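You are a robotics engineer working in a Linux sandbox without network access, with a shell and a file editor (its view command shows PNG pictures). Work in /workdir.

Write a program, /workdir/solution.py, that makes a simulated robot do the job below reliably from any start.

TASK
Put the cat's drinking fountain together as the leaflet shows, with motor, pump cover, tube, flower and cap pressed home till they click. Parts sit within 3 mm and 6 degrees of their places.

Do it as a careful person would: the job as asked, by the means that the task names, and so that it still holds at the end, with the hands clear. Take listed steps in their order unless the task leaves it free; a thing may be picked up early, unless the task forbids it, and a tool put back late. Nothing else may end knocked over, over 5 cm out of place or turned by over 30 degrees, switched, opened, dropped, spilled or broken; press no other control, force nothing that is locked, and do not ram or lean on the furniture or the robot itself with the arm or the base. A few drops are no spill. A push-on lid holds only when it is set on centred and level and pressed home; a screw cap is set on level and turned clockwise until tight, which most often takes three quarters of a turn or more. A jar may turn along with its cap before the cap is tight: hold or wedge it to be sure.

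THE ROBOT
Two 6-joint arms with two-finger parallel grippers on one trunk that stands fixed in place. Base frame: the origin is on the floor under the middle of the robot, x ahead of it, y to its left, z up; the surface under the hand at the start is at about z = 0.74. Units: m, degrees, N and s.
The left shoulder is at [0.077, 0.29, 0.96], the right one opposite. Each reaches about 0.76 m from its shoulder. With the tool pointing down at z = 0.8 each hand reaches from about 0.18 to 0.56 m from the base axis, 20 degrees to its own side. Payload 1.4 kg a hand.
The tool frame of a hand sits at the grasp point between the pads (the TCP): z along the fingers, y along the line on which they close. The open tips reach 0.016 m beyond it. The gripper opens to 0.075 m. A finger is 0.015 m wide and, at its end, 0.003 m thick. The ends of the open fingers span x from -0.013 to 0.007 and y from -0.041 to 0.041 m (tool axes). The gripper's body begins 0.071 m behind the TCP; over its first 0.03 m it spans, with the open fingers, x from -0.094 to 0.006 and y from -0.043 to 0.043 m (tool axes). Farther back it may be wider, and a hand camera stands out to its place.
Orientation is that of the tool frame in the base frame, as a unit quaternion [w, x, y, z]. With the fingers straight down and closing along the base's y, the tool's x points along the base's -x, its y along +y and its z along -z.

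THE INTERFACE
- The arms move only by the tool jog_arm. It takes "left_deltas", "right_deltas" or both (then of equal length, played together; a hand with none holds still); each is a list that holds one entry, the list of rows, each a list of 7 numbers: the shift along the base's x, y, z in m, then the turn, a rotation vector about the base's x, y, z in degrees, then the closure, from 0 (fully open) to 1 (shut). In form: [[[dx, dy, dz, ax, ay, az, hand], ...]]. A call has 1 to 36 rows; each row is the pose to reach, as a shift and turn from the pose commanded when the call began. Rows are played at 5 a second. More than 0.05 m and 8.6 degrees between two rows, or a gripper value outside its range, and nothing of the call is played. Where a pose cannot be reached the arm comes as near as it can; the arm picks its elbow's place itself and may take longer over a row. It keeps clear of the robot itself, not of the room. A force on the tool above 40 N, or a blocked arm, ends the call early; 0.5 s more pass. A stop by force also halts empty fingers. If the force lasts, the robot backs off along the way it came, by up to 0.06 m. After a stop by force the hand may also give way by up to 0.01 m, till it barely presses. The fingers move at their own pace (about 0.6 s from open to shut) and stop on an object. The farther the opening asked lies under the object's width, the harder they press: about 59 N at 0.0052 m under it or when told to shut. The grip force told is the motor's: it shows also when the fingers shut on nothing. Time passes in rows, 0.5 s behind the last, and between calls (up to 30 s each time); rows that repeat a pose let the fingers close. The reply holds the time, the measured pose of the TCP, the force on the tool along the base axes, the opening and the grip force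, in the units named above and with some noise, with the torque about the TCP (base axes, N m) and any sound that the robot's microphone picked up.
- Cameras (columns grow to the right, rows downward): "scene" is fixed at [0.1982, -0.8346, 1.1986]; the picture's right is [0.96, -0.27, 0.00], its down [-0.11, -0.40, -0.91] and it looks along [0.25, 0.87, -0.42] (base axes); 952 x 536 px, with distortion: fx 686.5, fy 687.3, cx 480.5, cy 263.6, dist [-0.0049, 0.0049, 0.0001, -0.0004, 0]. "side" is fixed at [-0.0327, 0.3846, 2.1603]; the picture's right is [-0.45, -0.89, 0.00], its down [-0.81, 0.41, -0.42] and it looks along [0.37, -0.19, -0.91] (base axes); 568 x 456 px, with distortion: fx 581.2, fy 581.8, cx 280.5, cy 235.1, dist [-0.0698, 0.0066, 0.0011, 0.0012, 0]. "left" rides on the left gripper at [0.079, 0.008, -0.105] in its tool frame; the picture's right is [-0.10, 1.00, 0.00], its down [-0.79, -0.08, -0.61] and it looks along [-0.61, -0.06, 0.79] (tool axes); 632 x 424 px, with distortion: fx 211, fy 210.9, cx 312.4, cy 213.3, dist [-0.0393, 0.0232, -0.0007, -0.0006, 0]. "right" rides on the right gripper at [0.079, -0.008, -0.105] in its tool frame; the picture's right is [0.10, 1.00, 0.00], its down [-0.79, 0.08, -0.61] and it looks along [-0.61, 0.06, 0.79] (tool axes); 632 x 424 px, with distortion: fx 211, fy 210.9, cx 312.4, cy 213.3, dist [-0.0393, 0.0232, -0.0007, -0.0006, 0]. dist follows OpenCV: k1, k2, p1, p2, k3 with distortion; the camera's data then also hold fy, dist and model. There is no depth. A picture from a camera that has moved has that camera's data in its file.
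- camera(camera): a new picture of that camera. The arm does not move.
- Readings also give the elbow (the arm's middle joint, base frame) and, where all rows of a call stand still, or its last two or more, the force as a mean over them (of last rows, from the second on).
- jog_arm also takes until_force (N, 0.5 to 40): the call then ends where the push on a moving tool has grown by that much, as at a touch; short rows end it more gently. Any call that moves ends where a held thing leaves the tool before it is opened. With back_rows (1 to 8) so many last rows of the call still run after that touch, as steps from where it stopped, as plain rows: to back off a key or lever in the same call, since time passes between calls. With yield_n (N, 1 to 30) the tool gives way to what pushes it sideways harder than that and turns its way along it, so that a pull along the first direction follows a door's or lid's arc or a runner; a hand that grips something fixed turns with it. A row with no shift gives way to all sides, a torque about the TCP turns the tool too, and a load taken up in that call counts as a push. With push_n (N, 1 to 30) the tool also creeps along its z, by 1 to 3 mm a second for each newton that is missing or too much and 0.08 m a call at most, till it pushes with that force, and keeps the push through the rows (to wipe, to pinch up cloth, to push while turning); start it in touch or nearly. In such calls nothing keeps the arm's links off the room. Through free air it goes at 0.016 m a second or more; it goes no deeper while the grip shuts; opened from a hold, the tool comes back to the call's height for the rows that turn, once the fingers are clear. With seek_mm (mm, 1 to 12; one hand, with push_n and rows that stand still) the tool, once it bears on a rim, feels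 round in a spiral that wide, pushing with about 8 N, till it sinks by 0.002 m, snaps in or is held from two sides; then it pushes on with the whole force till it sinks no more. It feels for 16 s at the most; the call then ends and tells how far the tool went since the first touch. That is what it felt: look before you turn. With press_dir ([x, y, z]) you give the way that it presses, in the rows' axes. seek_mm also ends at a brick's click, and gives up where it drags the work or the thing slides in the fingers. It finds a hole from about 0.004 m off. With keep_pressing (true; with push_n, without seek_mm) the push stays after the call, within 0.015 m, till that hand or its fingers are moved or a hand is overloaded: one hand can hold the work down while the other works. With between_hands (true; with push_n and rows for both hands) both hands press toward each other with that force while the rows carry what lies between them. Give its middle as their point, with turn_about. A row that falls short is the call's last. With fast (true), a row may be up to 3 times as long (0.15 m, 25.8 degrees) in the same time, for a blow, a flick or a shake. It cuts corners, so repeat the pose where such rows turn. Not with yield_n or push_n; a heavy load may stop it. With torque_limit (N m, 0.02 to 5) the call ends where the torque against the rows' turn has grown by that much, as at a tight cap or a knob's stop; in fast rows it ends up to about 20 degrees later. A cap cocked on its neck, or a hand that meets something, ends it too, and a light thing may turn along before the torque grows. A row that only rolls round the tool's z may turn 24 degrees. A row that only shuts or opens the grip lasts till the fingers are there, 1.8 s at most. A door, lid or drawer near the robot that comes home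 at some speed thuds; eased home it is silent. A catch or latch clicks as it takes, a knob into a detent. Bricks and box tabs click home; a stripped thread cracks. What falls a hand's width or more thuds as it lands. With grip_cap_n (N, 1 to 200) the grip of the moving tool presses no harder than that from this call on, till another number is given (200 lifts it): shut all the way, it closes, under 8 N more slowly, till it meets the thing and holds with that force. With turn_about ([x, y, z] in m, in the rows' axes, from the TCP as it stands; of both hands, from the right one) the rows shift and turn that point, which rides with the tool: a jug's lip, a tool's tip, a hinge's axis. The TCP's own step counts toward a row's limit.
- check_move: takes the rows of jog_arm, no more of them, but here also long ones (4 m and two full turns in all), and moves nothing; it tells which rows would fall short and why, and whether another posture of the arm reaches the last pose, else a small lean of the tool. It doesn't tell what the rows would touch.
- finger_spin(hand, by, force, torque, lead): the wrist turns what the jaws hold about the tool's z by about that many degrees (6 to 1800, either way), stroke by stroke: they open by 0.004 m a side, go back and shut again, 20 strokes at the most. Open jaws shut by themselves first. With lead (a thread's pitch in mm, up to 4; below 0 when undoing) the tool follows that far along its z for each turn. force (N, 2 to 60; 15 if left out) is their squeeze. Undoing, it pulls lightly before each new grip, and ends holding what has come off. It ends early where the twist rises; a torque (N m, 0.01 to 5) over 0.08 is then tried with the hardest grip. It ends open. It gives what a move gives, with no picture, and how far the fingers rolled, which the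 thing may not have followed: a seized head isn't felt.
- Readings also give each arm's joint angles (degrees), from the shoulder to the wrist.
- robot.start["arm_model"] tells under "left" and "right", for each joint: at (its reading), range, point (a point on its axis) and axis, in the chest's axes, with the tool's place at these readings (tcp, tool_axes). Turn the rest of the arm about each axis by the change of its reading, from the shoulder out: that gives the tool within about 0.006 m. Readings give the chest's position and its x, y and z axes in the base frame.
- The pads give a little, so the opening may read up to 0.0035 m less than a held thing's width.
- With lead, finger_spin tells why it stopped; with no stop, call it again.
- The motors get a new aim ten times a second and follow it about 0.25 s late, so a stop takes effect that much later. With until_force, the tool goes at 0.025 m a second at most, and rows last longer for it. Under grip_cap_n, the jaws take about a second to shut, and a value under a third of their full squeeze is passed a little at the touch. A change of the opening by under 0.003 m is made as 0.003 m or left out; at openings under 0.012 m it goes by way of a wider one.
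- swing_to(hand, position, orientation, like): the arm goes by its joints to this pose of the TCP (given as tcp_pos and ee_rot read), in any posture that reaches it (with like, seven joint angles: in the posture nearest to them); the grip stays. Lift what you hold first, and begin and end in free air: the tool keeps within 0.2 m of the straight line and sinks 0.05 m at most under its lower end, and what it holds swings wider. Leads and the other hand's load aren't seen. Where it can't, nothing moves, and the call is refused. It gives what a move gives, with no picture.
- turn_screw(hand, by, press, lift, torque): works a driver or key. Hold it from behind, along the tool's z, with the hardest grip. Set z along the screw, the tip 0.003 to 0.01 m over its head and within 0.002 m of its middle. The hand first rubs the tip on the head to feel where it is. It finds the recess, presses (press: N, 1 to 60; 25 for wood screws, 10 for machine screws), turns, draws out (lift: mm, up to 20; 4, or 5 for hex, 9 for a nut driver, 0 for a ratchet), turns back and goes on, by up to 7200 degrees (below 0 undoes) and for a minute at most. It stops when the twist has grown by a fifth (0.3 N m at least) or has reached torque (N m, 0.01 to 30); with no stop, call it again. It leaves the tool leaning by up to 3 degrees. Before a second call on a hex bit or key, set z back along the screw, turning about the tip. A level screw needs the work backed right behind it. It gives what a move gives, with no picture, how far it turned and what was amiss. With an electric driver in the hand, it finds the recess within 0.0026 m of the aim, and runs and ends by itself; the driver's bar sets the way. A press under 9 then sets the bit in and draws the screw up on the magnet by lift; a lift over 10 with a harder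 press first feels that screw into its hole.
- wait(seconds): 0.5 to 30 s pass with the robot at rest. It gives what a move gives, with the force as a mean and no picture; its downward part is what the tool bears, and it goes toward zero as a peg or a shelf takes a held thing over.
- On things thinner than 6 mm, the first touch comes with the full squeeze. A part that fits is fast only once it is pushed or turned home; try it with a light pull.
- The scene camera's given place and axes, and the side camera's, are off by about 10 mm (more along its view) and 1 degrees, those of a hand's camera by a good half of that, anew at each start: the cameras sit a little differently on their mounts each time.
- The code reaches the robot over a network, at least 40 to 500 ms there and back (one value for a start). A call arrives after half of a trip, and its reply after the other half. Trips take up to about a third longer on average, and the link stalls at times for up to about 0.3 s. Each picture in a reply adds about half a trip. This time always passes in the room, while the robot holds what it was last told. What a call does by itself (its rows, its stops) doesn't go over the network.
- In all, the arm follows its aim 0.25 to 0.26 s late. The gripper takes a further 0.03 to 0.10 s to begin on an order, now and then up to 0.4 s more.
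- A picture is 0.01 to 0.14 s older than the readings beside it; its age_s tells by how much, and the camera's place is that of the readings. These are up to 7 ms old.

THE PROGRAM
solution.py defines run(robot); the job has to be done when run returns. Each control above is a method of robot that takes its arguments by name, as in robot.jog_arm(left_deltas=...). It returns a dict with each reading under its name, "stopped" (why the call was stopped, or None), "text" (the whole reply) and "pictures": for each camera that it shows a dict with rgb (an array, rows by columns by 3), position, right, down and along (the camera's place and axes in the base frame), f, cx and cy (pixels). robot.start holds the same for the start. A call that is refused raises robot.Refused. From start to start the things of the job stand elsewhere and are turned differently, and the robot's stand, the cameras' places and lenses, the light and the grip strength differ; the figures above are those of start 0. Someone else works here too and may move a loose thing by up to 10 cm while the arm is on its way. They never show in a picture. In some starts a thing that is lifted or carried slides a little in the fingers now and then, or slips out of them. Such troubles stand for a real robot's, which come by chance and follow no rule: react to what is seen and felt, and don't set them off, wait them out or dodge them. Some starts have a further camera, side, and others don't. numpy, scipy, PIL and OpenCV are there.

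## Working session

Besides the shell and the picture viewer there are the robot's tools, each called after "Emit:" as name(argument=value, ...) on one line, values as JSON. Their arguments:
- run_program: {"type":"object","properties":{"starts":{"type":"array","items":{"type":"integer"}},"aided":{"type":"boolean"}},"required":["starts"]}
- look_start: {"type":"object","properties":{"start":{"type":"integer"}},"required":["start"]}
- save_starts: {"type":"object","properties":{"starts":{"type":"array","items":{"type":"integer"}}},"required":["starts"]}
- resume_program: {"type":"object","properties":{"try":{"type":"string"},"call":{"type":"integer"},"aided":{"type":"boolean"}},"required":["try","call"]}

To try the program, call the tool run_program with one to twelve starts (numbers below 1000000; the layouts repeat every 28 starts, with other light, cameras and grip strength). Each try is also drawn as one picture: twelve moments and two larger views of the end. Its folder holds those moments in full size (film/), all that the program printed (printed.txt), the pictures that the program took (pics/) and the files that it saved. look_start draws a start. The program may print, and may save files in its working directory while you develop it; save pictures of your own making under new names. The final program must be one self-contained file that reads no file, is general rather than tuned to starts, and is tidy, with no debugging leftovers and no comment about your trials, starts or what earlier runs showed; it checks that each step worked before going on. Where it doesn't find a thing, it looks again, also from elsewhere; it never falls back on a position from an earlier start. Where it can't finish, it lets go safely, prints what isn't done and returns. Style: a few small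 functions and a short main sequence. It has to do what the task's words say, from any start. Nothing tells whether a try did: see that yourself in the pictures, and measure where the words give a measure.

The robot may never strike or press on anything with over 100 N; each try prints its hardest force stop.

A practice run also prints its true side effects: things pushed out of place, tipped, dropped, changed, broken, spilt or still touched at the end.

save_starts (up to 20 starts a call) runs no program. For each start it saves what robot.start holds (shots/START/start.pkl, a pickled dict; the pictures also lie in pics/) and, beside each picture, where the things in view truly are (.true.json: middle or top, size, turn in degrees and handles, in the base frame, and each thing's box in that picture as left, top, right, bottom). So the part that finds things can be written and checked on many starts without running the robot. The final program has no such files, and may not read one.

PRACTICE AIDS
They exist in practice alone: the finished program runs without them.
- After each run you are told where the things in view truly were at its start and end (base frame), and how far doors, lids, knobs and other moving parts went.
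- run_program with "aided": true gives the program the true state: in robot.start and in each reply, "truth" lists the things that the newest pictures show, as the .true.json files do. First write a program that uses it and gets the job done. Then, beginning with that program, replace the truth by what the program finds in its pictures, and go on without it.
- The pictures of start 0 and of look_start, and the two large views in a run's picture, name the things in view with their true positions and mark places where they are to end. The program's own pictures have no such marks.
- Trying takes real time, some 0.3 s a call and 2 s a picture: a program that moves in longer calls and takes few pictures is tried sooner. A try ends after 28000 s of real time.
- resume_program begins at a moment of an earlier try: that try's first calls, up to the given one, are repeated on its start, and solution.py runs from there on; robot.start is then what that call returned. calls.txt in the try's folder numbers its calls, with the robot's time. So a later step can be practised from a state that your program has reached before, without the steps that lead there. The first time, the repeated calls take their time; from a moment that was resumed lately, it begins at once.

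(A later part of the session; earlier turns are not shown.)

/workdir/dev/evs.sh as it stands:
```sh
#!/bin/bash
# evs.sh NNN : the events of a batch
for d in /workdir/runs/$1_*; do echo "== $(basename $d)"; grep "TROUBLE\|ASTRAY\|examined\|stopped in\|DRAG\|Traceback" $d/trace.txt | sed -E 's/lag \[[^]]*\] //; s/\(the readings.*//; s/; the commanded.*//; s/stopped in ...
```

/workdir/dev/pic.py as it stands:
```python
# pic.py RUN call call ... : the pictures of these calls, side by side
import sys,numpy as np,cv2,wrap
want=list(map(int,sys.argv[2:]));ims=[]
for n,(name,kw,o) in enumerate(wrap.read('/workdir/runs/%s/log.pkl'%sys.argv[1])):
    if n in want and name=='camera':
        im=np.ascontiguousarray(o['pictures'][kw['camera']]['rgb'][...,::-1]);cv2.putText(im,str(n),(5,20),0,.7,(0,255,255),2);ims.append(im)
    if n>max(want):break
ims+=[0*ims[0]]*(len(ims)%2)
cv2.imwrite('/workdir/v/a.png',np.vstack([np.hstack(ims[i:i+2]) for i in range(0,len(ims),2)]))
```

Emit:
run_program(starts=[188,189,190,191,192,193,194,195,196,197,198,199], aided=true)

```text
start 188: the program ran to its end; ended at 1421 s after 936 calls; force stops 0; side effects: none; picture: runs/046_start188/film.png
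truly, at the start (base frame, m): fountain basin middle [0.587, 0.066, 0.775], turned -89.0 degrees; pump rotor middle [0.444, 0.065, 0.754], turned -159.0 degrees; pump sleeve middle [0.499, 0.256, 0.756], turned -78.0 degrees; level float middle [0.418, 0.21, 0.749], turned 157.0 degrees; mineral cartridge middle [0.407, -0.006, 0.761], turned 160.0 degrees; filter holder middle [0.648, 0.501, 0.753], turned 153.0 degrees; carbon filter middle [0.445, 0.134, 0.748], turned -113.0 degrees; carbon filter middle [0.536, -0.105, 0.748], turned -122.0 degrees; carbon filter middle [0.463, -0.059, 0.748], turned -83.0 degrees; carbon filter middle [0.413, 0.294, 0.748], turned 0.0 degrees; drinking dish middle [0.668, -0.259, 0.757], turned -19.0 degrees; pump motor middle [0.424, 0.381, 0.755], turned 115.0 degrees; pump cover middle [0.471, 0.46, 0.757], turned 121.0 degrees; riser tube middle [0.481, 0.592, 0.752], turned 111.0 degrees; flower spout middle [0.439, -0.209, 0.753], turned 137.0 degrees; bubbler cap middle [0.521, -0.218, 0.748], turned 10.0 degrees
truly, at the end (base frame, m): fountain basin middle [0.468, 0.037, 0.775], turned -85.0 degrees; pump rotor middle [0.468, 0.037, 0.775], turned -160.0 degrees; pump sleeve middle [0.468, 0.036, 0.771], turned -145.0 degrees; level float middle [0.463, 0.086, 0.757], turned 86.0 degrees; mineral cartridge middle [0.474, -0.013, 0.769], turned -145.0 degrees; filter holder middle [0.468, 0.036, 0.813], turned 95.0 degrees; carbon filter middle [0.51, 0.001, 0.811], turned -168.0 degrees; carbon filter middle [0.428, 0.071, 0.811], turned -103.0 degrees; carbon filter middle [0.434, -0.005, 0.811], turned -63.0 degrees; carbon filter middle [0.504, 0.077, 0.811], turned -39.0 degrees; drinking dish middle [0.469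, 0.036, 0.83], turned 5.0 degrees; pump motor middle [0.468, 0.037, 0.763], turned 76.0 degrees; pump cover middle [0.468, 0.037, 0.789], turned 66.0 degrees; riser tube middle [0.468, 0.037, 0.832], turned -135.0 degrees; flower spout middle [0.468, 0.037, 0.871], turned 162.0 degrees; bubbler cap middle [0.468, 0.037, 0.884], turned 44.0 degrees
The fountain is put together.
calls 936 real 1680 cpu 86

start 189: the program ran to its end; ended at 1610 s after 1073 calls; force stops 0; side effects: none; picture: runs/046_start189/film.png
truly, at the start (base frame, m): fountain basin middle [0.661, -0.005, 0.775], turned 100.0 degrees; pump rotor middle [0.503, 0.297, 0.754], turned -49.0 degrees; pump sleeve middle [0.676, 0.146, 0.756], turned -61.0 degrees; level float middle [0.561, -0.437, 0.749], turned -7.0 degrees; mineral cartridge middle [0.55, -0.166, 0.761], turned 103.0 degrees; filter holder middle [0.659, 0.283, 0.753], turned 95.0 degrees; carbon filter middle [0.501, -0.07, 0.748], turned 51.0 degrees; carbon filter middle [0.683, -0.185, 0.748], turned 13.0 degrees; carbon filter middle [0.482, 0.021, 0.748], turned 42.0 degrees; carbon filter middle [0.482, 0.091, 0.748], turned -168.0 degrees; drinking dish middle [0.727, -0.372, 0.757], turned -69.0 degrees; pump motor middle [0.458, 0.37, 0.755], turned -91.0 degrees; pump cover middle [0.533, 0.454, 0.757], turned 130.0 degrees; riser tube middle [0.475, 0.189, 0.752], turned 80.0 degrees; flower spout middle [0.556, -0.298, 0.753], turned 144.0 degrees; bubbler cap middle [0.456, -0.332, 0.748], turned -5.0 degrees
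truly, at the end (base frame, m): fountain basin middle [0.52, -0.056, 0.775], turned 97.0 degrees; pump rotor middle [0.521, -0.056, 0.775], turned -84.0 degrees; pump sleeve middle [0.52, -0.056, 0.771], turned -83.0 degrees; level float middle [0.527, -0.106, 0.757], turned 105.0 degrees; mineral cartridge middle [0.515, -0.007, 0.769], turned 3.0 degrees; filter holder middle [0.521, -0.057, 0.813], turned 97.0 degrees; carbon filter middle [0.563, -0.09, 0.811], turned 71.0 degrees; carbon filter middle [0.556, -0.015, 0.811], turned 19.0 degrees; carbon filter middle [0.48, -0.023, 0.811], turned 34.0 degrees; carbon filter middle [0.489, -0.099, 0.811], turned -161.0 degrees; drinking dish middle [0.521, -0.057, 0.83], turned 7.0 degrees; pump motor middle [0.52, -0.056, 0.763], turned -145.0 degrees; pump cover middle [0.52, -0.056, 0.789], turned 76.0 degrees; riser tube middle [0.52, -0.056, 0.832], turned -56.0 degrees; flower spout middle [0.52, -0.056, 0.871], turned 163.0 degrees; bubbler cap middle [0.52, -0.056, 0.884], turned 14.0 degrees
The fountain is put together.
calls 1073 real 1967 cpu 102

start 190: the program ran to its end; ended at 1430 s after 941 calls; force stops 0; side effects: none; picture: runs/046_start190/film.png
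truly, at the start (base frame, m): fountain basin middle [0.527, 0.023, 0.775], turned -94.0 degrees; pump rotor middle [0.628, 0.146, 0.754], turned -92.0 degrees; pump sleeve middle [0.495, 0.201, 0.756], turned -62.0 degrees; level float middle [0.376, 0.003, 0.749], turned 84.0 degrees; mineral cartridge middle [0.589, -0.1, 0.761], turned -177.0 degrees; filter holder middle [0.479, 0.493, 0.753], turned 88.0 degrees; carbon filter middle [0.38, -0.106, 0.748], turned -84.0 degrees; carbon filter middle [0.517, -0.397, 0.748], turned -43.0 degrees; carbon filter middle [0.703, -0.235, 0.748], turned -140.0 degrees; carbon filter middle [0.591, 0.214, 0.748], turned -80.0 degrees; drinking dish middle [0.545, -0.24, 0.757], turned -90.0 degrees; pump motor middle [0.449, -0.111, 0.755], turned -34.0 degrees; pump cover middle [0.427, 0.33, 0.757], turned 40.0 degrees; riser tube middle [0.404, 0.176, 0.752], turned 76.0 degrees; flower spout middle [0.411, -0.219, 0.753], turned -30.0 degrees; bubbler cap middle [0.428, -0.303, 0.748], turned 171.0 degrees
truly, at the end (base frame, m): fountain basin middle [0.445, 0.027, 0.775], turned -90.0 degrees; pump rotor middle [0.445, 0.027, 0.775], turned -90.0 degrees; pump sleeve middle [0.444, 0.028, 0.771], turned -120.0 degrees; level float middle [0.445, 0.077, 0.757], turned 39.0 degrees; mineral cartridge middle [0.446, -0.022, 0.769], turned -102.0 degrees; filter holder middle [0.445, 0.027, 0.813], turned 0.0 degrees; carbon filter middle [0.408, 0.065, 0.811], turned -85.0 degrees; carbon filter middle [0.483, -0.01, 0.811], turned 16.0 degrees; carbon filter middle [0.483, 0.065, 0.811], turned 115.0 degrees; carbon filter middle [0.406, -0.009, 0.811], turned -125.0 degrees; drinking dish middle [0.445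, 0.029, 0.831], turned -90.0 degrees; pump motor middle [0.445, 0.027, 0.763], turned -18.0 degrees; pump cover middle [0.445, 0.027, 0.789], turned -5.0 degrees; riser tube middle [0.445, 0.027, 0.832], turned 61.0 degrees; flower spout middle [0.445, 0.027, 0.871], turned 7.0 degrees; bubbler cap middle [0.445, 0.027, 0.884], turned -130.0 degrees
The fountain is put together.
calls 941 real 1714 cpu 89

start 191: the program ran to its end; ended at 3835 s after 1655 calls; force stops 0; side effects: none; picture: runs/046_start191/film.png
truly, at the start (base frame, m): fountain basin middle [0.538, -0.067, 0.775], turned -172.0 degrees; pump rotor middle [0.405, -0.192, 0.754], turned 163.0 degrees; pump sleeve middle [0.513, 0.104, 0.756], turned 180.0 degrees; level float middle [0.373, 0.098, 0.749], turned -65.0 degrees; mineral cartridge middle [0.686, -0.301, 0.761], turned -37.0 degrees; filter holder middle [0.636, 0.325, 0.753], turned -128.0 degrees; carbon filter middle [0.459, -0.274, 0.748], turned -158.0 degrees; carbon filter middle [0.593, -0.271, 0.748], turned 43.0 degrees; carbon filter middle [0.597, -0.203, 0.748], turned -93.0 degrees; carbon filter middle [0.62, 0.078, 0.748], turned -82.0 degrees; drinking dish middle [0.481, -0.422, 0.757], turned -3.0 degrees; pump motor middle [0.464, 0.289, 0.755], turned -113.0 degrees; pump cover middle [0.42, 0.176, 0.757], turned 30.0 degrees; riser tube middle [0.44, 0.375, 0.752], turned -5.0 degrees; flower spout middle [0.39, -0.038, 0.753], turned -88.0 degrees; bubbler cap middle [0.466, -0.189, 0.748], turned -163.0 degrees
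truly, at the end (base frame, m): fountain basin middle [0.446, -0.051, 0.775], turned -175.0 degrees; pump rotor middle [0.446, -0.052, 0.775], turned -100.0 degrees; pump sleeve middle [0.446, -0.051, 0.771], turned 168.0 degrees; level float middle [0.373, 0.098, 0.749], turned -65.0 degrees; mineral cartridge middle [0.686, -0.301, 0.761], turned -37.0 degrees; filter holder middle [0.636, 0.325, 0.753], turned -128.0 degrees; carbon filter middle [0.459, -0.274, 0.748], turned -158.0 degrees; carbon filter middle [0.593, -0.271, 0.748], turned 43.0 degrees; carbon filter middle [0.597, -0.203, 0.748], turned -93.0 degrees; carbon filter middle [0.62, 0.078, 0.748], turned -82.0 degrees; drinking dish middle [0.481, -0.422, 0.757], turned -3.0 degrees; pump motor middle [0.446, -0.051, 0.763], turned -150.0 degrees; pump cover middle [0.446, -0.051, 0.789], turned 4.0 degrees; riser tube middle [0.44, 0.375, 0.752], turned -5.0 degrees; flower spout middle [0.4, 0.533, 0.753], turned -7.0 degrees; bubbler cap middle [0.466, -0.189, 0.748], turned -163.0 degrees
Trying again: the sleeve is not where it was
Trying again: the sleeve is nowhere to be seen
Trying again: the sleeve is nowhere to be seen
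Trying again: the sleeve is nowhere to be seen
Trying again: the sleeve is nowhere to be seen
Trying again: the sleeve is nowhere to be seen
Trying again: the sleeve is nowhere to be seen
Trying again: the sleeve is nowhere to be seen
Trying again: the sleeve is nowhere to be seen
Trying again: the sleeve is nowhere to be seen
Trying again: the sleeve is nowhere to be seen
Trying again: the sleeve is nowhere to be seen
Trying again: the sleeve is nowhere to be seen
Trying again: the sleeve is nowhere to be seen
Trying again: the sleeve is nowhere to be seen
Trying again: the sleeve is nowhere to be seen
Trying again: the sleeve is nowhere to be seen
Trying again: the sleeve is nowhere to be seen
Trying again: the sleeve is nowhere to be seen
Trying again: the sleeve is nowhere to be seen
Trying again: the sleeve is nowhere to be seen
Trying again: the sleeve is nowhere to be seen
Trying again: the sleeve is nowhere to be seen
Trying again: the sleeve is nowhere to be seen
Trying again: the sleeve is nowhere to be seen
Trying again: the sleeve is nowhere to be seen
Trying again: the sleeve is nowhere to be seen
Not fitted: sleeve, tube, cartridge, float, filter holder, filter, filter, filter, filter, dish, flower, cap
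calls 1655 real 2701 cpu 177

start 192: the program ran to its end; ended at 1382 s after 866 calls; force stops 0; side effects: none; picture: runs/046_start192/film.png
truly, at the start (base frame, m): fountain basin middle [0.567, -0.062, 0.775], turned -96.0 degrees; pump rotor middle [0.411, 0.393, 0.754], turned 155.0 degrees; pump sleeve middle [0.55, 0.082, 0.756], turned 115.0 degrees; level float middle [0.43, -0.263, 0.749], turned -113.0 degrees; mineral cartridge middle [0.456, -0.191, 0.761], turned 17.0 degrees; filter holder middle [0.716, 0.299, 0.753], turned -71.0 degrees; carbon filter middle [0.492, -0.353, 0.748], turned -106.0 degrees; carbon filter middle [0.636, -0.24, 0.748], turned -59.0 degrees; carbon filter middle [0.474, -0.433, 0.748], turned -154.0 degrees; carbon filter middle [0.648, 0.079, 0.748], turned 7.0 degrees; drinking dish middle [0.665, -0.449, 0.757], turned -30.0 degrees; pump motor middle [0.555, 0.213, 0.755], turned -52.0 degrees; pump cover middle [0.474, 0.372, 0.757], turned 27.0 degrees; riser tube middle [0.453, 0.088, 0.752], turned 118.0 degrees; flower spout middle [0.413, -0.056, 0.753], turned -150.0 degrees; bubbler cap middle [0.44, -0.501, 0.748], turned 46.0 degrees
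truly, at the end (base frame, m): fountain basin middle [0.478, -0.045, 0.775], turned -99.0 degrees; pump rotor middle [0.478, -0.045, 0.775], turned 96.0 degrees; pump sleeve middle [0.479, -0.046, 0.771], turned 121.0 degrees; level float middle [0.486, 0.003, 0.757], turned -47.0 degrees; mineral cartridge middle [0.471, -0.094, 0.769], turned 83.0 degrees; filter holder middle [0.479, -0.046, 0.813], turned -99.0 degrees; carbon filter middle [0.511, -0.089, 0.811], turned 33.0 degrees; carbon filter middle [0.435, -0.078, 0.811], turned -23.0 degrees; carbon filter middle [0.447, -0.002, 0.811], turned 167.0 degrees; carbon filter middle [0.523, -0.015, 0.811], turned -32.0 degrees; drinking dish middle [0.479, -0.046, 0.831], turned -9.0 degrees; pump motor middle [0.478, -0.045, 0.763], turned -90.0 degrees; pump cover middle [0.478, -0.045, 0.789], turned -43.0 degrees; riser tube middle [0.478, -0.045, 0.832], turned 77.0 degrees; flower spout middle [0.478, -0.045, 0.871], turned -152.0 degrees; bubbler cap middle [0.478, -0.045, 0.884], turned 98.0 degrees
Trying again: something has been moved
The fountain is put together.
calls 866 real 1676 cpu 99

start 193: the program ran to its end; ended at 1490 s after 1028 calls; force stops 0; side effects: none; picture: runs/046_start193/film.png
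truly, at the start (base frame, m): fountain basin middle [0.558, -0.045, 0.775], turned -86.0 degrees; pump rotor middle [0.396, 0.385, 0.754], turned -48.0 degrees; pump sleeve middle [0.503, 0.092, 0.756], turned -91.0 degrees; level float middle [0.422, -0.179, 0.749], turned 135.0 degrees; mineral cartridge middle [0.398, -0.124, 0.761], turned 150.0 degrees; filter holder middle [0.59, 0.316, 0.753], turned 115.0 degrees; carbon filter middle [0.338, 0.014, 0.748], turned -116.0 degrees; carbon filter middle [0.56, -0.229, 0.748], turned -128.0 degrees; carbon filter middle [0.539, 0.164, 0.748], turned 1.0 degrees; carbon filter middle [0.585, 0.099, 0.748], turned 93.0 degrees; drinking dish middle [0.579, -0.449, 0.757], turned 86.0 degrees; pump motor middle [0.415, 0.071, 0.755], turned 58.0 degrees; pump cover middle [0.373, 0.234, 0.757], turned 96.0 degrees; riser tube middle [0.402, 0.152, 0.752], turned -6.0 degrees; flower spout middle [0.434, -0.338, 0.753], turned 79.0 degrees; bubbler cap middle [0.466, -0.249, 0.748], turned -18.0 degrees
truly, at the end (base frame, m): fountain basin middle [0.467, -0.049, 0.775], turned -89.0 degrees; pump rotor middle [0.467, -0.05, 0.775], turned -104.0 degrees; pump sleeve middle [0.466, -0.049, 0.771], turned -119.0 degrees; level float middle [0.466, 0.001, 0.757], turned -164.0 degrees; mineral cartridge middle [0.468, -0.1, 0.769], turned -146.0 degrees; filter holder middle [0.468, -0.05, 0.813], turned 92.0 degrees; carbon filter middle [0.506, -0.087, 0.81], turned -128.0 degrees; carbon filter middle [0.431, -0.089, 0.81], turned -97.0 degrees; carbon filter middle [0.504, -0.012, 0.811], turned 49.0 degrees; drinking dish middle [0.468, -0.05, 0.83], turned -178.0 degrees; pump motor middle [0.467,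 -0.049, 0.763], turned 103.0 degrees; pump cover middle [0.467, -0.049, 0.789], turned 67.0 degrees; riser tube middle [0.467, -0.049, 0.832], turned 112.0 degrees; flower spout middle [0.467, -0.049, 0.871], turned 114.0 degrees; bubbler cap middle [0.467, -0.049, 0.884], turned 15.0 degrees
Trying again: the cartridge does not go into its seat
The fountain is put together.
calls 1028 real 1802 cpu 88

start 194: the program ran to its end; ended at 1783 s after 1122 calls; force stops 0; side effects: none; picture: runs/046_start194/film.png
truly, at the start (base frame, m): fountain basin middle [0.638, 0.009, 0.775], turned 79.0 degrees; pump rotor middle [0.485, 0.11, 0.754], turned -90.0 degrees; pump sleeve middle [0.471, 0.04, 0.756], turned 125.0 degrees; level float middle [0.493, -0.07, 0.749], turned -88.0 degrees; mineral cartridge middle [0.49, -0.405, 0.761], turned 138.0 degrees; filter holder middle [0.65, 0.37, 0.753], turned 35.0 degrees; carbon filter middle [0.481, -0.144, 0.748], turned 77.0 degrees; carbon filter middle [0.647, -0.48, 0.748], turned 31.0 degrees; carbon filter middle [0.628, -0.128, 0.748], turned 14.0 degrees; carbon filter middle [0.696, 0.181, 0.748], turned -104.0 degrees; drinking dish middle [0.627, -0.266, 0.757], turned -85.0 degrees; pump motor middle [0.443, 0.236, 0.755], turned 43.0 degrees; pump cover middle [0.547, 0.212, 0.757], turned -35.0 degrees; riser tube middle [0.555, 0.146, 0.752], turned 14.0 degrees; flower spout middle [0.481, -0.266, 0.753], turned -86.0 degrees; bubbler cap middle [0.55, -0.423, 0.748], turned 138.0 degrees
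truly, at the end (base frame, m): fountain basin middle [0.521, 0.055, 0.775], turned 81.0 degrees; pump rotor middle [0.521, 0.055, 0.775], turned -85.0 degrees; pump sleeve middle [0.521, 0.055, 0.771], turned 82.0 degrees; level float middle [0.512, 0.006, 0.757], turned -81.0 degrees; mineral cartridge middle [0.53, 0.104, 0.769], turned 130.0 degrees; filter holder middle [0.521, 0.054, 0.813], turned -9.0 degrees; carbon filter middle [0.478, 0.022, 0.811], turned 98.0 degrees; carbon filter middle [0.49, 0.098, 0.811], turned 83.0 degrees; carbon filter middle [0.553, 0.011, 0.811], turned 35.0 degrees; carbon filter middle [0.564, 0.086, 0.811], turned -143.0 degrees; drinking dish middle [0.521, 0.055, 0.831], turned -9.0 degrees; pump motor middle [0.521, 0.055, 0.763], turned 34.0 degrees; pump cover middle [0.521, 0.055, 0.789], turned -74.0 degrees; riser tube middle [0.521, 0.055, 0.832], turned 114.0 degrees; flower spout middle [0.521, 0.055, 0.871], turned -62.0 degrees; bubbler cap middle [0.521, 0.055, 0.884], turned -171.0 degrees
The fountain is put together.
calls 1122 real 2030 cpu 95

start 195: the program ran to its end; ended at 2024 s after 1204 calls; force stops 0; side effects: none; picture: runs/046_start195/film.png
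truly, at the start (base frame, m): fountain basin middle [0.5, 0.199, 0.775], turned 89.0 degrees; pump rotor middle [0.446, 0.426, 0.754], turned 98.0 degrees; pump sleeve middle [0.438, 0.341, 0.756], turned 74.0 degrees; level float middle [0.447, -0.265, 0.749], turned -93.0 degrees; mineral cartridge middle [0.48, -0.058, 0.761], turned 158.0 degrees; filter holder middle [0.566, 0.482, 0.753], turned 173.0 degrees; carbon filter middle [0.366, -0.269, 0.748], turned 108.0 degrees; carbon filter middle [0.412, -0.1, 0.748], turned -75.0 degrees; carbon filter middle [0.53, 0.071, 0.748], turned -104.0 degrees; carbon filter middle [0.36, 0.253, 0.748], turned -128.0 degrees; drinking dish middle [0.562, -0.182, 0.757], turned -86.0 degrees; pump motor middle [0.374, 0.182, 0.755], turned 161.0 degrees; pump cover middle [0.449, 0.064, 0.757], turned 140.0 degrees; riser tube middle [0.421, 0.519, 0.752], turned 123.0 degrees; flower spout middle [0.404, -0.184, 0.753], turned -50.0 degrees; bubbler cap middle [0.383, 0.061, 0.748], turned 57.0 degrees
truly, at the end (base frame, m): fountain basin middle [0.5, 0.199, 0.775], turned 89.0 degrees; pump rotor middle [0.5, 0.199, 0.775], turned 59.0 degrees; pump sleeve middle [0.5, 0.199, 0.771], turned 59.0 degrees; level float middle [0.499, 0.149, 0.757], turned 86.0 degrees; mineral cartridge middle [0.501, 0.249, 0.769], turned 112.0 degrees; filter holder middle [0.501, 0.199, 0.813], turned 179.0 degrees; carbon filter middle [0.463, 0.237, 0.81], turned 167.0 degrees; carbon filter middle [0.539, 0.236, 0.811], turned -76.0 degrees; carbon filter middle [0.538, 0.161, 0.811], turned -75.0 degrees; carbon filter middle [0.462, 0.162, 0.811], turned -83.0 degrees; drinking dish middle [0.5, 0.199, 0.83], turned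 0.0 degrees; pump motor middle [0.5, 0.199, 0.763], turned 101.0 degrees; pump cover middle [0.5, 0.199, 0.789], turned -161.0 degrees; riser tube middle [0.5, 0.199, 0.832], turned 76.0 degrees; flower spout middle [0.5, 0.199, 0.871], turned -7.0 degrees; bubbler cap middle [0.5, 0.199, 0.884], turned 88.0 degrees
Trying again: the filter holder does not go into its seat
Trying again: something has been moved
Trying again: the dish does not go into its seat
The fountain is put together.
calls 1204 real 2464 cpu 92

start 196: the program ran to its end; ended at 2088 s after 999 calls; force stops 0; side effects: none; picture: runs/046_start196/film.png
truly, at the start (base frame, m): fountain basin middle [0.52, 0.05, 0.775], turned -90.0 degrees; pump rotor middle [0.636, 0.119, 0.754], turned 79.0 degrees; pump sleeve middle [0.489, 0.197, 0.756], turned -97.0 degrees; level float middle [0.482, -0.12, 0.749], turned -40.0 degrees; mineral cartridge middle [0.341, -0.027, 0.761], turned 1.0 degrees; filter holder middle [0.574, 0.446, 0.753], turned -144.0 degrees; carbon filter middle [0.435, -0.208, 0.748], turned 116.0 degrees; carbon filter middle [0.553, -0.124, 0.748], turned -37.0 degrees; carbon filter middle [0.626, -0.1, 0.748], turned -101.0 degrees; carbon filter middle [0.564, 0.198, 0.748], turned -6.0 degrees; drinking dish middle [0.588, -0.277, 0.757], turned -87.0 degrees; pump motor middle [0.37, 0.048, 0.755], turned -117.0 degrees; pump cover middle [0.408, 0.2, 0.757], turned 132.0 degrees; riser tube middle [0.406, 0.377, 0.752], turned 44.0 degrees; flower spout middle [0.447, -0.331, 0.753], turned -103.0 degrees; bubbler cap middle [0.37, -0.353, 0.748], turned -128.0 degrees
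truly, at the end (base frame, m): fountain basin middle [0.472, 0.031, 0.775], turned -87.0 degrees; pump rotor middle [0.472, 0.031, 0.775], turned 63.0 degrees; pump sleeve middle [0.472, 0.03, 0.771], turned -153.0 degrees; level float middle [0.469, 0.082, 0.757], turned -82.0 degrees; mineral cartridge middle [0.475, -0.018, 0.769], turned 47.0 degrees; filter holder middle [0.472, 0.031, 0.813], turned -177.0 degrees; carbon filter middle [0.513, -0.005, 0.811], turned 149.0 degrees; carbon filter middle [0.437, -0.01, 0.811], turned -4.0 degrees; carbon filter middle [0.508, 0.07, 0.811], turned -84.0 degrees; carbon filter middle [0.432, 0.068, 0.811], turned -33.0 degrees; drinking dish middle [0.472, 0.03, 0.831], turned -87.0 degrees; pump motor middle [0.472, 0.031, 0.763], turned 37.0 degrees; pump cover middle [0.472, 0.031, 0.789], turned 104.0 degrees; riser tube middle [0.472, 0.031, 0.832], turned 74.0 degrees; flower spout middle [0.472, 0.031, 0.871], turned -64.0 degrees; bubbler cap middle [0.472, 0.031, 0.884], turned -65.0 degrees
Trying again: the left arm was stopped
Trying again: something has been moved
The fountain is put together.
calls 999 real 2179 cpu 135

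start 197: the program ran to its end; ended at 1517 s after 929 calls; force stops 0; side effects: none; picture: runs/046_start197/film.png
truly, at the start (base frame, m): fountain basin middle [0.591, -0.098, 0.775], turned -86.0 degrees; pump rotor middle [0.466, 0.194, 0.754], turned 13.0 degrees; pump sleeve middle [0.546, 0.046, 0.756], turned -98.0 degrees; level float middle [0.458, -0.404, 0.749], turned 106.0 degrees; mineral cartridge middle [0.451, -0.139, 0.761], turned 44.0 degrees; filter holder middle [0.595, 0.19, 0.753], turned -90.0 degrees; carbon filter middle [0.528, -0.262, 0.748], turned -79.0 degrees; carbon filter middle [0.462, -0.299, 0.748], turned 75.0 degrees; carbon filter middle [0.662, -0.256, 0.748], turned -154.0 degrees; carbon filter middle [0.636, 0.054, 0.748], turned 6.0 degrees; drinking dish middle [0.605, -0.39, 0.757], turned -93.0 degrees; pump motor middle [0.447, 0.076, 0.755], turned -152.0 degrees; pump cover middle [0.453, -0.048, 0.757], turned -61.0 degrees; riser tube middle [0.463, 0.301, 0.752], turned -4.0 degrees; flower spout middle [0.463, -0.492, 0.753], turned 137.0 degrees; bubbler cap middle [0.461, -0.224, 0.748], turned -98.0 degrees
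truly, at the end (base frame, m): fountain basin middle [0.474, -0.088, 0.775], turned -92.0 degrees; pump rotor middle [0.475, -0.088, 0.775], turned -15.0 degrees; pump sleeve middle [0.475, -0.088, 0.771], turned -115.0 degrees; level float middle [0.475, -0.038, 0.757], turned -166.0 degrees; mineral cartridge middle [0.474, -0.137, 0.769], turned 99.0 degrees; filter holder middle [0.474, -0.087, 0.813], turned -91.0 degrees; carbon filter middle [0.436, -0.125, 0.811], turned -80.0 degrees; carbon filter middle [0.437, -0.048, 0.811], turned 29.0 degrees; carbon filter middle [0.512, -0.126, 0.811], turned -110.0 degrees; carbon filter middle [0.513, -0.05, 0.811], turned -10.0 degrees; drinking dish middle [0.475, -0.087, 0.83], turned -1.0 degrees; pump motor middle [0.474, -0.088, 0.763], turned -154.0 degrees; pump cover middle [0.474, -0.088, 0.789], turned -3.0 degrees; riser tube middle [0.474, -0.088, 0.832], turned 108.0 degrees; flower spout middle [0.474, -0.088, 0.871], turned -175.0 degrees; bubbler cap middle [0.474, -0.088, 0.884], turned -85.0 degrees
Trying again: the rotor lies badly in the fingers
Trying again: the right hand met something
The fountain is put together.
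calls 929 real 1775 cpu 95

start 198: the program ran to its end; ended at 1584 s after 940 calls; force stops 0; side effects: none; picture: runs/046_start198/film.png
truly, at the start (base frame, m): fountain basin middle [0.558, -0.034, 0.775], turned -94.0 degrees; pump rotor middle [0.375, 0.11, 0.754], turned -36.0 degrees; pump sleeve middle [0.506, 0.117, 0.756], turned -50.0 degrees; level float middle [0.389, 0.052, 0.749], turned 39.0 degrees; mineral cartridge middle [0.391, -0.053, 0.761], turned -22.0 degrees; filter holder middle [0.638, 0.303, 0.753], turned 89.0 degrees; carbon filter middle [0.457, -0.16, 0.748], turned 100.0 degrees; carbon filter middle [0.583, -0.17, 0.748], turned -171.0 degrees; carbon filter middle [0.499, -0.277, 0.748], turned -88.0 degrees; carbon filter middle [0.612, 0.106, 0.748], turned -46.0 degrees; drinking dish middle [0.591, -0.422, 0.757], turned 0.0 degrees; pump motor middle [0.387, -0.12, 0.755], turned -157.0 degrees; pump cover middle [0.415, 0.21, 0.757], turned 131.0 degrees; riser tube middle [0.454, 0.294, 0.752], turned -157.0 degrees; flower spout middle [0.422, -0.349, 0.753], turned 59.0 degrees; bubbler cap middle [0.366, -0.21, 0.748], turned 119.0 degrees
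truly, at the end (base frame, m): fountain basin middle [0.451, -0.022, 0.775], turned -98.0 degrees; pump rotor middle [0.451, -0.021, 0.775], turned -68.0 degrees; pump sleeve middle [0.452, -0.022, 0.771], turned -89.0 degrees; level float middle [0.459, 0.027, 0.757], turned -30.0 degrees; mineral cartridge middle [0.445, -0.071, 0.769], turned 1.0 degrees; filter holder middle [0.451, -0.023, 0.813], turned 82.0 degrees; carbon filter middle [0.418, 0.021, 0.811], turned 107.0 degrees; carbon filter middle [0.408, -0.055, 0.811], turned -149.0 degrees; carbon filter middle [0.483, -0.065, 0.811], turned -142.0 degrees; carbon filter middle [0.495, 0.009, 0.811], turned -85.0 degrees; drinking dish middle [0.451, -0.022, 0.831], turned 82.0 degrees; pump motor middle [0.451, -0.022, 0.763], turned -149.0 degrees; pump cover middle [0.451, -0.022, 0.789], turned 95.0 degrees; riser tube middle [0.451, -0.022, 0.832], turned 35.0 degrees; flower spout middle [0.451, -0.022, 0.871], turned 104.0 degrees; bubbler cap middle [0.451, -0.022, 0.884], turned 126.0 degrees
Trying again: the left arm was stopped
The fountain is put together.
calls 940 real 1770 cpu 103

start 199: the program ran to its end; ended at 1622 s after 1015 calls; force stops 0; side effects: none; picture: runs/046_start199/film.png
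truly, at the start (base frame, m): fountain basin middle [0.587, 0.04, 0.775], turned -84.0 degrees; pump rotor middle [0.464, 0.454, 0.754], turned 142.0 degrees; pump sleeve middle [0.596, 0.231, 0.756], turned 24.0 degrees; level float middle [0.53, 0.161, 0.749], turned 53.0 degrees; mineral cartridge middle [0.479, -0.114, 0.761], turned -117.0 degrees; filter holder middle [0.597, 0.417, 0.753], turned -104.0 degrees; carbon filter middle [0.44, 0.004, 0.748], turned -31.0 degrees; carbon filter middle [0.78, -0.214, 0.748], turned -7.0 degrees; carbon filter middle [0.567, -0.092, 0.748], turned -102.0 degrees; carbon filter middle [0.45, 0.159, 0.748], turned 106.0 degrees; drinking dish middle [0.611, -0.22, 0.757], turned -87.0 degrees; pump motor middle [0.474, 0.23, 0.755], turned 68.0 degrees; pump cover middle [0.423, 0.375, 0.757], turned -58.0 degrees; riser tube middle [0.67, 0.224, 0.752], turned -59.0 degrees; flower spout middle [0.449, -0.305, 0.753], turned 172.0 degrees; bubbler cap middle [0.51, -0.393, 0.748], turned 48.0 degrees
truly, at the end (base frame, m): fountain basin middle [0.471, 0.048, 0.775], turned -81.0 degrees; pump rotor middle [0.471, 0.048, 0.775], turned 98.0 degrees; pump sleeve middle [0.471, 0.047, 0.771], turned -33.0 degrees; level float middle [0.463, 0.098, 0.757], turned 83.0 degrees; filter holder middle [0.472, 0.049, 0.813], turned -171.0 degrees; carbon filter middle [0.44, 0.006, 0.811], turned 9.0 degrees; carbon filter middle [0.503, 0.093, 0.811], turned -104.0 degrees; carbon filter middle [0.516, 0.018, 0.811], turned 25.0 degrees; drinking dish middle [0.472, 0.048, 0.831], turned 9.0 degrees; pump motor middle [0.471, 0.048, 0.763], turned 50.0 degrees; pump cover middle [0.471, 0.048, 0.789], turned -96.0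 degrees; riser tube middle [0.471, 0.048, 0.832], turned -157.0 degrees; flower spout middle [0.471, 0.048, 0.871], turned -149.0 degrees; bubbler cap middle [0.471, 0.048, 0.884], turned 103.0 degrees
Trying again: something has been moved
The fountain is put together.
calls 1015 real 1914 cpu 106
```

```bash
cd /workdir/dev; ./evs.sh 046 | cut -c1-200 | head -70; grep -n "TROUBLE\|LOSE\|ASTRAY\|seated" ../runs/046_start191/trace.txt | head -14 | cut -c1-220
```

```text
== 046_start188
== 046_start189
== 046_start190
== 046_start191
#235 ASTRAY sleeve off [ 0.9 -3.3 -0.4] ([0.755, 0.787], 0, 168.0) -175.0 check 141/0.57 2.5 [-1.5 4.3 0.4 3.7 1.8 0. ] due 0
#235 ASTRAY sleeve off [ 0.9 -3.3 -0.4] ([0.755, 0.787], 0, 168.0) -175.0 check 149/0.58 2.6 [-1.3 4.4 0.4 4. 1.5 -0. ] due 0
#242 TROUBLE Trouble the sleeve is not where it was
== 046_start192
#175 TROUBLE Moved something has been moved
== 046_start193
#518 TROUBLE Trouble the cartridge does not go into its seat
#541 examined cartridge 0 true 0 [0.5 2.9 0. ]
== 046_start194
== 046_start195
#572 TROUBLE Trouble the filter holder does not go into its seat
#596 TROUBLE Moved something has been moved
#930 TROUBLE Trouble the dish does not go into its seat
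== 046_start196
#38 jog l travel [428.8 158.1 860.3] F 0.4 w 0.0 relerr [-89.2 -61.7 -91. ] foot 90.6/0 tilt 0.3/180 heard: thud the held thing left the tool
#53 examined motor 180 true 180 [3.1 0.4 0. ]
#60 TROUBLE Moved something has been moved
#107 examined motor 90 true 90 [-0. 0.5 0.2]
#141 examined motor 90 true 90 [1.2 0.8 0.2]
#176 examined motor 0 true 0 [ 3.9 -2.7 0. ]
== 046_start197
#178 TROUBLE Trouble the rotor lies badly in the fingers
#203 examined rotor 0 true 0 [ 0.2 -4.7 0.5]
#868 TROUBLE Blocked the right hand met something
== 046_start198
#328 jog l travel [371.7 320.4 860.9] F 0.7 w 0.0 relerr [ -0.9 -5. -52.1] foot 56.0/2 tilt 0.5/0 the held thing left the tool
== 046_start199
#603 DRAG right filter[ 778.2 -215.5 748.2] [-1. -0.1 0. ]
#673 TROUBLE Moved something has been moved
176:#148  seated rotor off [ 0.  -1.  -0.2] ([0.76, 0.789], 0, -100.0) -175.0 check 91/0.80 0.1 [-0.1  0.1  0.3  0.8  0.6  0. ] due 0
283:#235  ASTRAY sleeve off [ 0.9 -3.3 -0.4] ([0.755, 0.787], 0, 168.0) -175.0 check 141/0.57 2.5 [-1.5  4.3  0.4  3.7  1.8  0. ] due 0
284:#235  ASTRAY sleeve off [ 0.9 -3.3 -0.4] ([0.755, 0.787], 0, 168.0) -175.0 check 149/0.58 2.6 [-1.3  4.4  0.4  4.   1.5 -0. ] due 0
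296:#242 LOSE sleeve [441.  -48.9 772.1] true off [ 5.  -2.1 -1.1]
297:#242 TROUBLE Trouble the sleeve is not where it was
```

```bash
cd /workdir/dev; ./q 046_start191 205 262 190; python pic.py 046_start191 235 237 242 >/dev/null; ls ../runs/046_start191/pics | head -3
```

```text
#205 @l [1. 1. -0.2 0.1 -0.1 0.1] h0.80 e[-0.8 -0.7 0.3] f84.4/84 t0.4/1 basi 480/65 filt 85/68
#206 l steer [438.1 -48.8 855.3] L[-0.6 -0.5 0.2] F 0.5 w 55.2 e[-1.5 -0.9 0.5] f83.3/83 t0.5/1
#207 @l [0. 0. -0.3 -0.1 -0. 0.] h0.84 e[-1.5 -0.8 0.7] f83.0/83 t0.5/1 basi 477/64
#208 l steer [439.1 -47.6 830.] L[-1.1 -0.8 1.2] F 0.3 w 55.2 e[-2.3 -2. 0.7] f58.0/58 t0.4/1
#209 l steer [438.7 -48.3 831.] L[-1.2 -0.3 1.2] F -0.3 w 55.2 e[-1. -1.3 0.7] f59.0/59 t0.5/1
#210 @l [-0.6 -0.1 -0.2 -0. -0.1 -0.1] h0.80 e[-0.7 -1. 0.8] f58.9/59 t0.9/1 basi 437/67
#211 l steer [437.2 -46.4 829.3] L[-0. -1.6 2.9] F -0.1 w 55.2 e[-1.8 -1.1 0.4] f57.3/57 t0.9/1
#212 l steer [439.9 -49. 832.7] L[-1.6 -0.3 1.1] F -0.6 w 55.2 e[-2.4 -1.4 1.] f60.7/61 t0.4/0
#213 l steer [436.8 -46.4 828.1] L[-0. -1.6 4.] F -0.3 w 55.2 e[-2.2 -2. 0.6] f56.2/55 t0.7/1
#214 l steer [439.7 -48.7 832.6] L[-1.4 -0.6 2.3] F 0.3 w 55.2 e[-2.2 -1.7 1.1] f60.7/61 t0.5/0
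#215 l steer [437.4 -46.6 829.6] L[-0.4 -1.7 3.6] F -0.4 w 55.2 e[-1.9 -1.8 1.1] f57.7/57 t0.5/1
#216 @l [-0.7 -0.6 -0.1 0.1 -0.1 -0.1] h0.82 e[-1.1 -1.1 1.2] f57.6/57 t0.6/1 basi 442/67
#217 l steer [438.7 -48.2 832.8] L[-0.7 -1. 1.7] F 0.0 w 55.2 e[-1.2 -0.9 0.8] f60.9/61 t0.3/0
#218 l steer [438.4 -48.3 831.5] L[-0.6 -0.2 1.] F -0.1 w 55.2 e[-0.9 -0.8 1.1] f59.6/60 t0.2/0
#219 l steer [438.2 -47.4 831.1] L[-0.4 -0.3 0.9] F -0.1 w 55.2 e[-0.6 -0.8 1.6] f59.2/59 t0.6/1
#220 @l [0.2 0.2 0.5 -0. -0.1 0.] h0.81 e[-1. -1.1 1.1] f59.6/59 t0.7/1 basi 437/68
#220 SINK left 14.8 6
#221 l sink [438.5 -47. 824.6] L[-0.5 -0.5 0.9] F 0.1 w 55.2 e[-1. -1.3 1.1] f52.6/52 t0.8/1
#222 l sink [438.2 -46.5 818.1] L[-0.2 -0.9 0.4] F 0.3 w 55.2 e[-0.7 -0.8 0.6] f46.1/46 t0.8/1
#223 l sink [438.3 -46.4 811.7] L[-0.3 -1. -0.2] F 0.5 w 55.2 e[-0.8 -0.9 1.] f39.7/39 t0.8/1
#224 l sink [438.2 -46.7 804.] L[-0.1 -0.7 0.5] F 0.7 w 55.2 e[-0.7 -0.6 0.7] f32.0/32 t0.8/1
#225 l sink [438.1 -46.8 797.7] L[-0. -0.7 -0.2] F 0.6 w 55.2 e[-0.6 -0.5 1.] f25.7/26 t0.8/1
#226 l sink [438.5 -46.6 792.2] L[-0.5 -0.9 -0.3] F 0.4 w 55.2 e[-1. -0.7 0.5] f20.2/20 t0.8/1
#227 l sink [438.5 -46.6 789.6] L[-0.5 -0.9 -0.4] F 0.7 w 55.2 e[-1. -0.7 1.1] f17.6/18 t0.8/1
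#228 l sink [439. -47.1 786.8] L[-1. -0.4 -0.1] F 0.5 w 55.2 e[-0.5 -0.2 0.9] f14.8/15 t0.8/1
#229 l sink [439.1 -46.9 786.4] L[-1.1 -0.6 -2.2] F 5.7 w 55.2 e[-0.6 -0.4 1.3] f14.4/15 t0.8/1
#230 l sink [438.7 -46.6 785.5] L[-2.6 0.8 -4.2] F 7.4 w 55.2 e[-0.3 -0.7 2.1] f13.6/15 t0.6/0
#231 l unload [438.8 -47.1 786.8] L[-0.8 -0.4 -1.1] F 3.2 w 55.2 e[-0.3 -0.2 0.8] f14.9/15 t0.6/0
#232 @l [0.2 -0.2 0.2 0.2 0. -0.1] h0.65 e[-0.9 0.3 0.8] f15.0/15 t0.2/0 basi 419/78
#232 RELEASE left 66
#233 l set_fingers [439. -47.5 786.8] L[-0.8 -0.2 -0.8] F 0.7 w 66.1 e[-0.9 0.5 1.1] f14.7/15 t0.3/0
#234 l release [439.2 -47. 810.7] L[-1.1 -0.7 2.3] F -1.0 w 66.1 
#234 CHECK_SEAT left
#235 @l [0. 0.1 -0.8 0. 0.1 0.] basi 606/68
#235 ASTRAY sleeve off [0.9 -3.3 -0.4] ([0.755, 0.787], 0, 168.0) -175.0 check 141/0.57 2.5 [-1.5 4.3 0.4 3.7 1.8 0.] due 0
#235 ASTRAY sleeve off [0.9 -3.3 -0.4] ([0.755, 0.787], 0, 168.0) -175.0 check 149/0.58 2.6 [-1.3 4.4 0.4 4. 1.5 -0.] due 0
#235 SEARCH 
#235 NEXT_MOVE sleeve[439.6 -45.7 772.2] None
#235 plan right lean 10 r 455 joints [31. 54. 68. 51. 82. -21.] to [0. 0. 14.8] True
#235 PICK right sleeve[439.6 -45.7 772.2] [-1. -1.7 33.8]
#237 l travel [304.1 414.5 972.1] L[-0.4 -1.1 0.3] F 0.1 w 66.1 
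#238 r travel [437.1 -50.4 844.] L[1.7 1.8 0.3] F 0.1 w 32.8 
#239 r set_fingers [437.1 -50.2 844.1] L[0. -0.2 -0.1] F 0.0 w 71.7 
#240 @r [-0.4 0.2 1.1 0.1 0.1 0.] basi 443/82 slee 146/62
#241 r steer [441.1 -50.5 815.6] L[-0.9 -1.3 -0.9] F -0.1 w 71.7 
#242 follow sleeve [441. -48.9 772.1] -> [441. -48.9 772.1] False true off [5. -2.1 -1.1]
#242 @r [-0.3 -0.1 0.1 0. 0.1 0.1] basi 432/74
#242 LOSE sleeve [441. -48.9 772.1] true off [5. -2.1 -1.1]
#242 TROUBLE Trouble the sleeve is not where it was
#242 SEARCH 
#243 r travel [420. -63.1 939.8] L[-1.9 -1.7 -0.7] F -0.5 w 71.7 
#244 r set_fingers [419.7 -63.4 939.5] L[0.3 0.3 0.3] F 0.1 w 74.8 
#245 @r [-0.9 -0.5 -0.9 0.1 -0.5 -0.1] basi 643/78
#246 r travel [459.7 -144.1 940.1] L[1.1 1.2 0.2] F -0.6 w 74.8 
#247 @r [1.8 0. 1.3 0.1 0.3 -0.] basi 632/79
#248 r travel [364.1 4.2 938.6] L[-0.1 -0.2 1.3] F -0.4 w 74.8 
#249 @r [-0.6 -0.8 -1.6 -0.1 -0. -0.] basi 584/75
#250 r travel [306. -413.1 970.5] L[-1.3 -0.9 -0.5] F -0.5 w 74.8 
#251 l travel [572.5 390.5 929.3] L[-0.4 -0.2 0.7] F -1.0 w 66.1 
#252 l set_fingers [572. 390.6 928.5] L[0.4 -0.1 0.8] F 0.4 w 75.0 
#253 @l [1.1 -4.6 4.2 -0.7 -0.1 0.1] filt 92/61
#254 l travel [563.3 164.4 930.3] L[-0.6 0.9 0.5] F 0.1 w 75.0 
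#255 @l [-0.7 0.6 -1.1 -0.1 -0. 0.1] basi 216/67 filt 139/60
#256 l travel [443.2 -21.9 949.9] L[-0.2 0.5 0.1] F 0.4 w 75.0 
#257 @l [-0. 1.5 -1.7 0.3 -0. -0.] basi 598/73 filt 139/70
#258 l travel [430. 152.7 940.1] L[0.9 -2.6 -0.] F -0.8 w 75.0 
#259 @l [0.6 1.1 3.1 -0.5 -0.1 0.2] basi 671/73 filt 139/64
#260 l travel [454.7 367.6 921.2] L[-0.7 1.9 -1.2] F 0.6 w 75.0 
#261 @l [0.8 -2.6 -0.7 -0.5 -0.1 0.] basi 18/95 hold 1031/70
#262 l travel [282.1 360. 928.8] L[0.1 -0.5 1.2] F 0.1 w 75.0 
000_left.json
000_left.png
000_right.json
```

View /workdir/v/a.png

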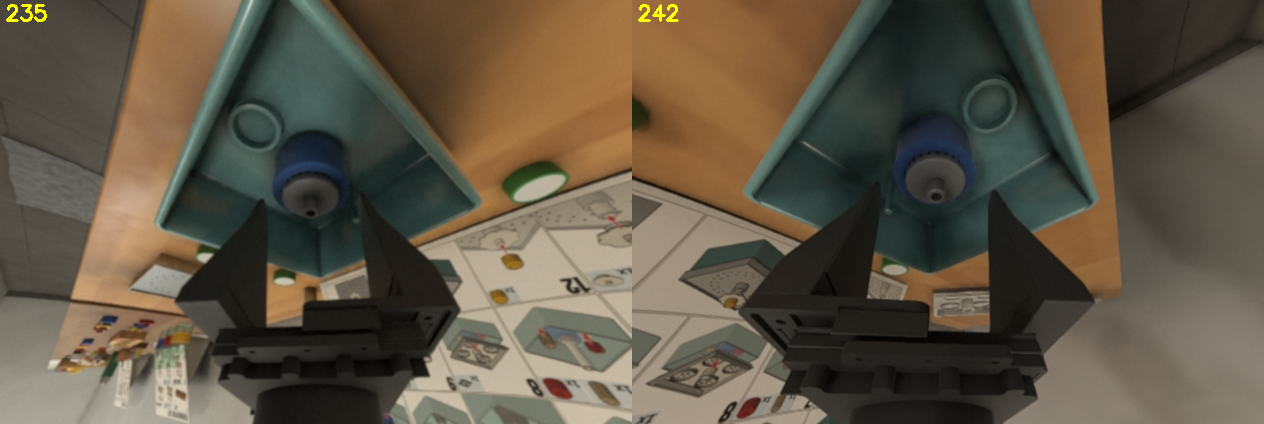

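```bash
cd /workdir/dev; cat mkcs.py | head -40; cat cs2.py | head -40; ls /workdir/dev/ct | wc -l; ls /tmp | head -40 | tr '\n' ' '; grep -h "ASTRAY" ../runs/0[234]*/trace.txt | cut -c1-170 | head -50
```

```text
# dumps the view and the fountain at each check_seat
import sys,os,types,numpy as np,wrap,io,contextlib,pickle
run=sys.argv[1]
F=types.ModuleType('old');sys.modules['old']=F;exec(compile(open('/workdir/runs/%s/used.txt'%run).read(),'old','exec'),F.__dict__)
P=wrap.Proxy(None,'/workdir/runs/%s/log.pkl'%run,None,None);out=[];lk=F.Workplace.look
def look(w,arm,*a,**k):
    v=lk(w,arm,*a,**k);who=sys._getframe(1).f_code.co_name
    if who in('check_seat','come_to_watch'):
        pic={k:(np.asarray(x,np.uint8) if k=='rgb' else x) for k,x in P.o['pictures'][arm.hand].items()}
        out.append(dict(n=P.n,who=who,pic=pic,tool=v.tool,mount=v.mount,clear=np.packbits(v.clear),truth=P.truth,
            fountain=[(t.kind.name,t.pose) for t in w.fountain],loose=[(t.kind.name,t.pose) for t in w.loose]))
        if w.fountain[-1].kind is F.DISH:raise wrap.End('done')
    return v
F.Workplace.look=look
try:
    with contextlib.redirect_stdout(io.StringIO()):F.run(P)
except BaseException as e:print(run,repr(e),len(out))
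pickle.dump(out,open(f'/tmp/cs_{run}.pkl','wb'))
from cs1 import *
for run,e,v,Ft,L in entries('039_start150'):
    if e['n'] not in(910,928):continue
    b=[u for u in e['truth'] if 'basin' in u['name']][0];off=1000*np.array(b['centre'])-Ft[0].middle
    for t in Ft:
        if t.kind is not FILTER:continue
        s=Thing(t.kind,t.pose)
        u=min([u for u in e['truth'] if 'carbon' in u['name']],key=lambda u:norm(1000*np.array(u['centre'])-off-s.middle))
        print(e['n'],'true off',1000*np.array(u['centre'])-off-s.middle,u['tilt'])
        for d in((2,2,3,1),(4,2,6,1),(10,3,5,1),(10,1,5,1),(10,1.4,8,1)):
            t.pose=s.pose
            m=fit(v,[on_table(t,*d)],Ft+L)[t]
            print('    ',d,'%d/%.2f'%m,t.middle-s.middle,'tilt %.1f'%np.degrees(np.arccos(min(1,t.pose[2,2]))))
        t.pose=s.pose
6
035_start47 a1.txt a2.txt bash_jobs.1000 bash_tool_bab20656-7a94-4049-bff7-edb1f3677748 cs_038_start117.pkl cs_038_start128.pkl cs_038_start131.pkl cs_038_start133.pkl cs_038_start136.pkl cs_038_start137.pkl cs_038_start138.pkl cs_038_start139.pkl cs_039_start133.pkl cs_039_start136.pkl cs_039_start140.pkl cs_039_start141.pkl cs_039_start142.pkl cs_039_start148.pkl cs_039_start150.pkl cs_039_start151.pkl d.py e.py e1.py e10.py e2.py e3.py e4.py e5.py e6.py e7.py e8.py e9.py ex_029_start79.pkl ex_035_close.pkl ex_035_start47.pkl ex_042_start168.pkl mkcs.txt mv2.txt pre #339  ASTRAY cartridge off [0.1 0.3 0.7] ([0.751, 0.794], 1, 164.0) -96.0 check 54/0.98 2.4 [ 0.2  1.   2.2 -1.2 -0.  -0. ] due 0
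#910  ASTRAY filter off [ 1.3 -1.2  0.9] ([0.807, 0.824], 0, -115.0) -98.0 check 135/0.18 2.9 [ 0.2 -2.2  2.1 -1.7  0.5  0. ] due 0
#910  ASTRAY filter off [ 1.3 -1.2  0.9] ([0.807, 0.824], 0, -115.0) -98.0 check 121/0.89 14.5 [17.2  8.9  4.2  0.2 -0.3  0. ] due 0
#1046  ASTRAY cap off [ 0.8 -1.   0.3] ([0.877, 0.893], 0, 142.0) -91.0 check 40/0.89 2.4 [-1.8  1.5  0.6  1.7 -1.4 -0. ] due 0
#1046  ASTRAY cap off [ 0.8 -1.   0.3] ([0.877, 0.893], 0, 142.0) -91.0 check 40/0.90 2.4 [-1.8  1.6  0.7  2.1 -1.8 -0. ] due 0
#235  ASTRAY sleeve off [ 0.9 -3.3 -0.4] ([0.755, 0.787], 0, 168.0) -175.0 check 141/0.57 2.5 [-1.5  4.3  0.4  3.7  1.8  0. ] due 0
#235  ASTRAY sleeve off [ 0.9 -3.3 -0.4] ([0.755, 0.787], 0, 168.0) -175.0 check 149/0.58 2.6 [-1.3  4.4  0.4  4.   1.5 -0. ] due 0
```

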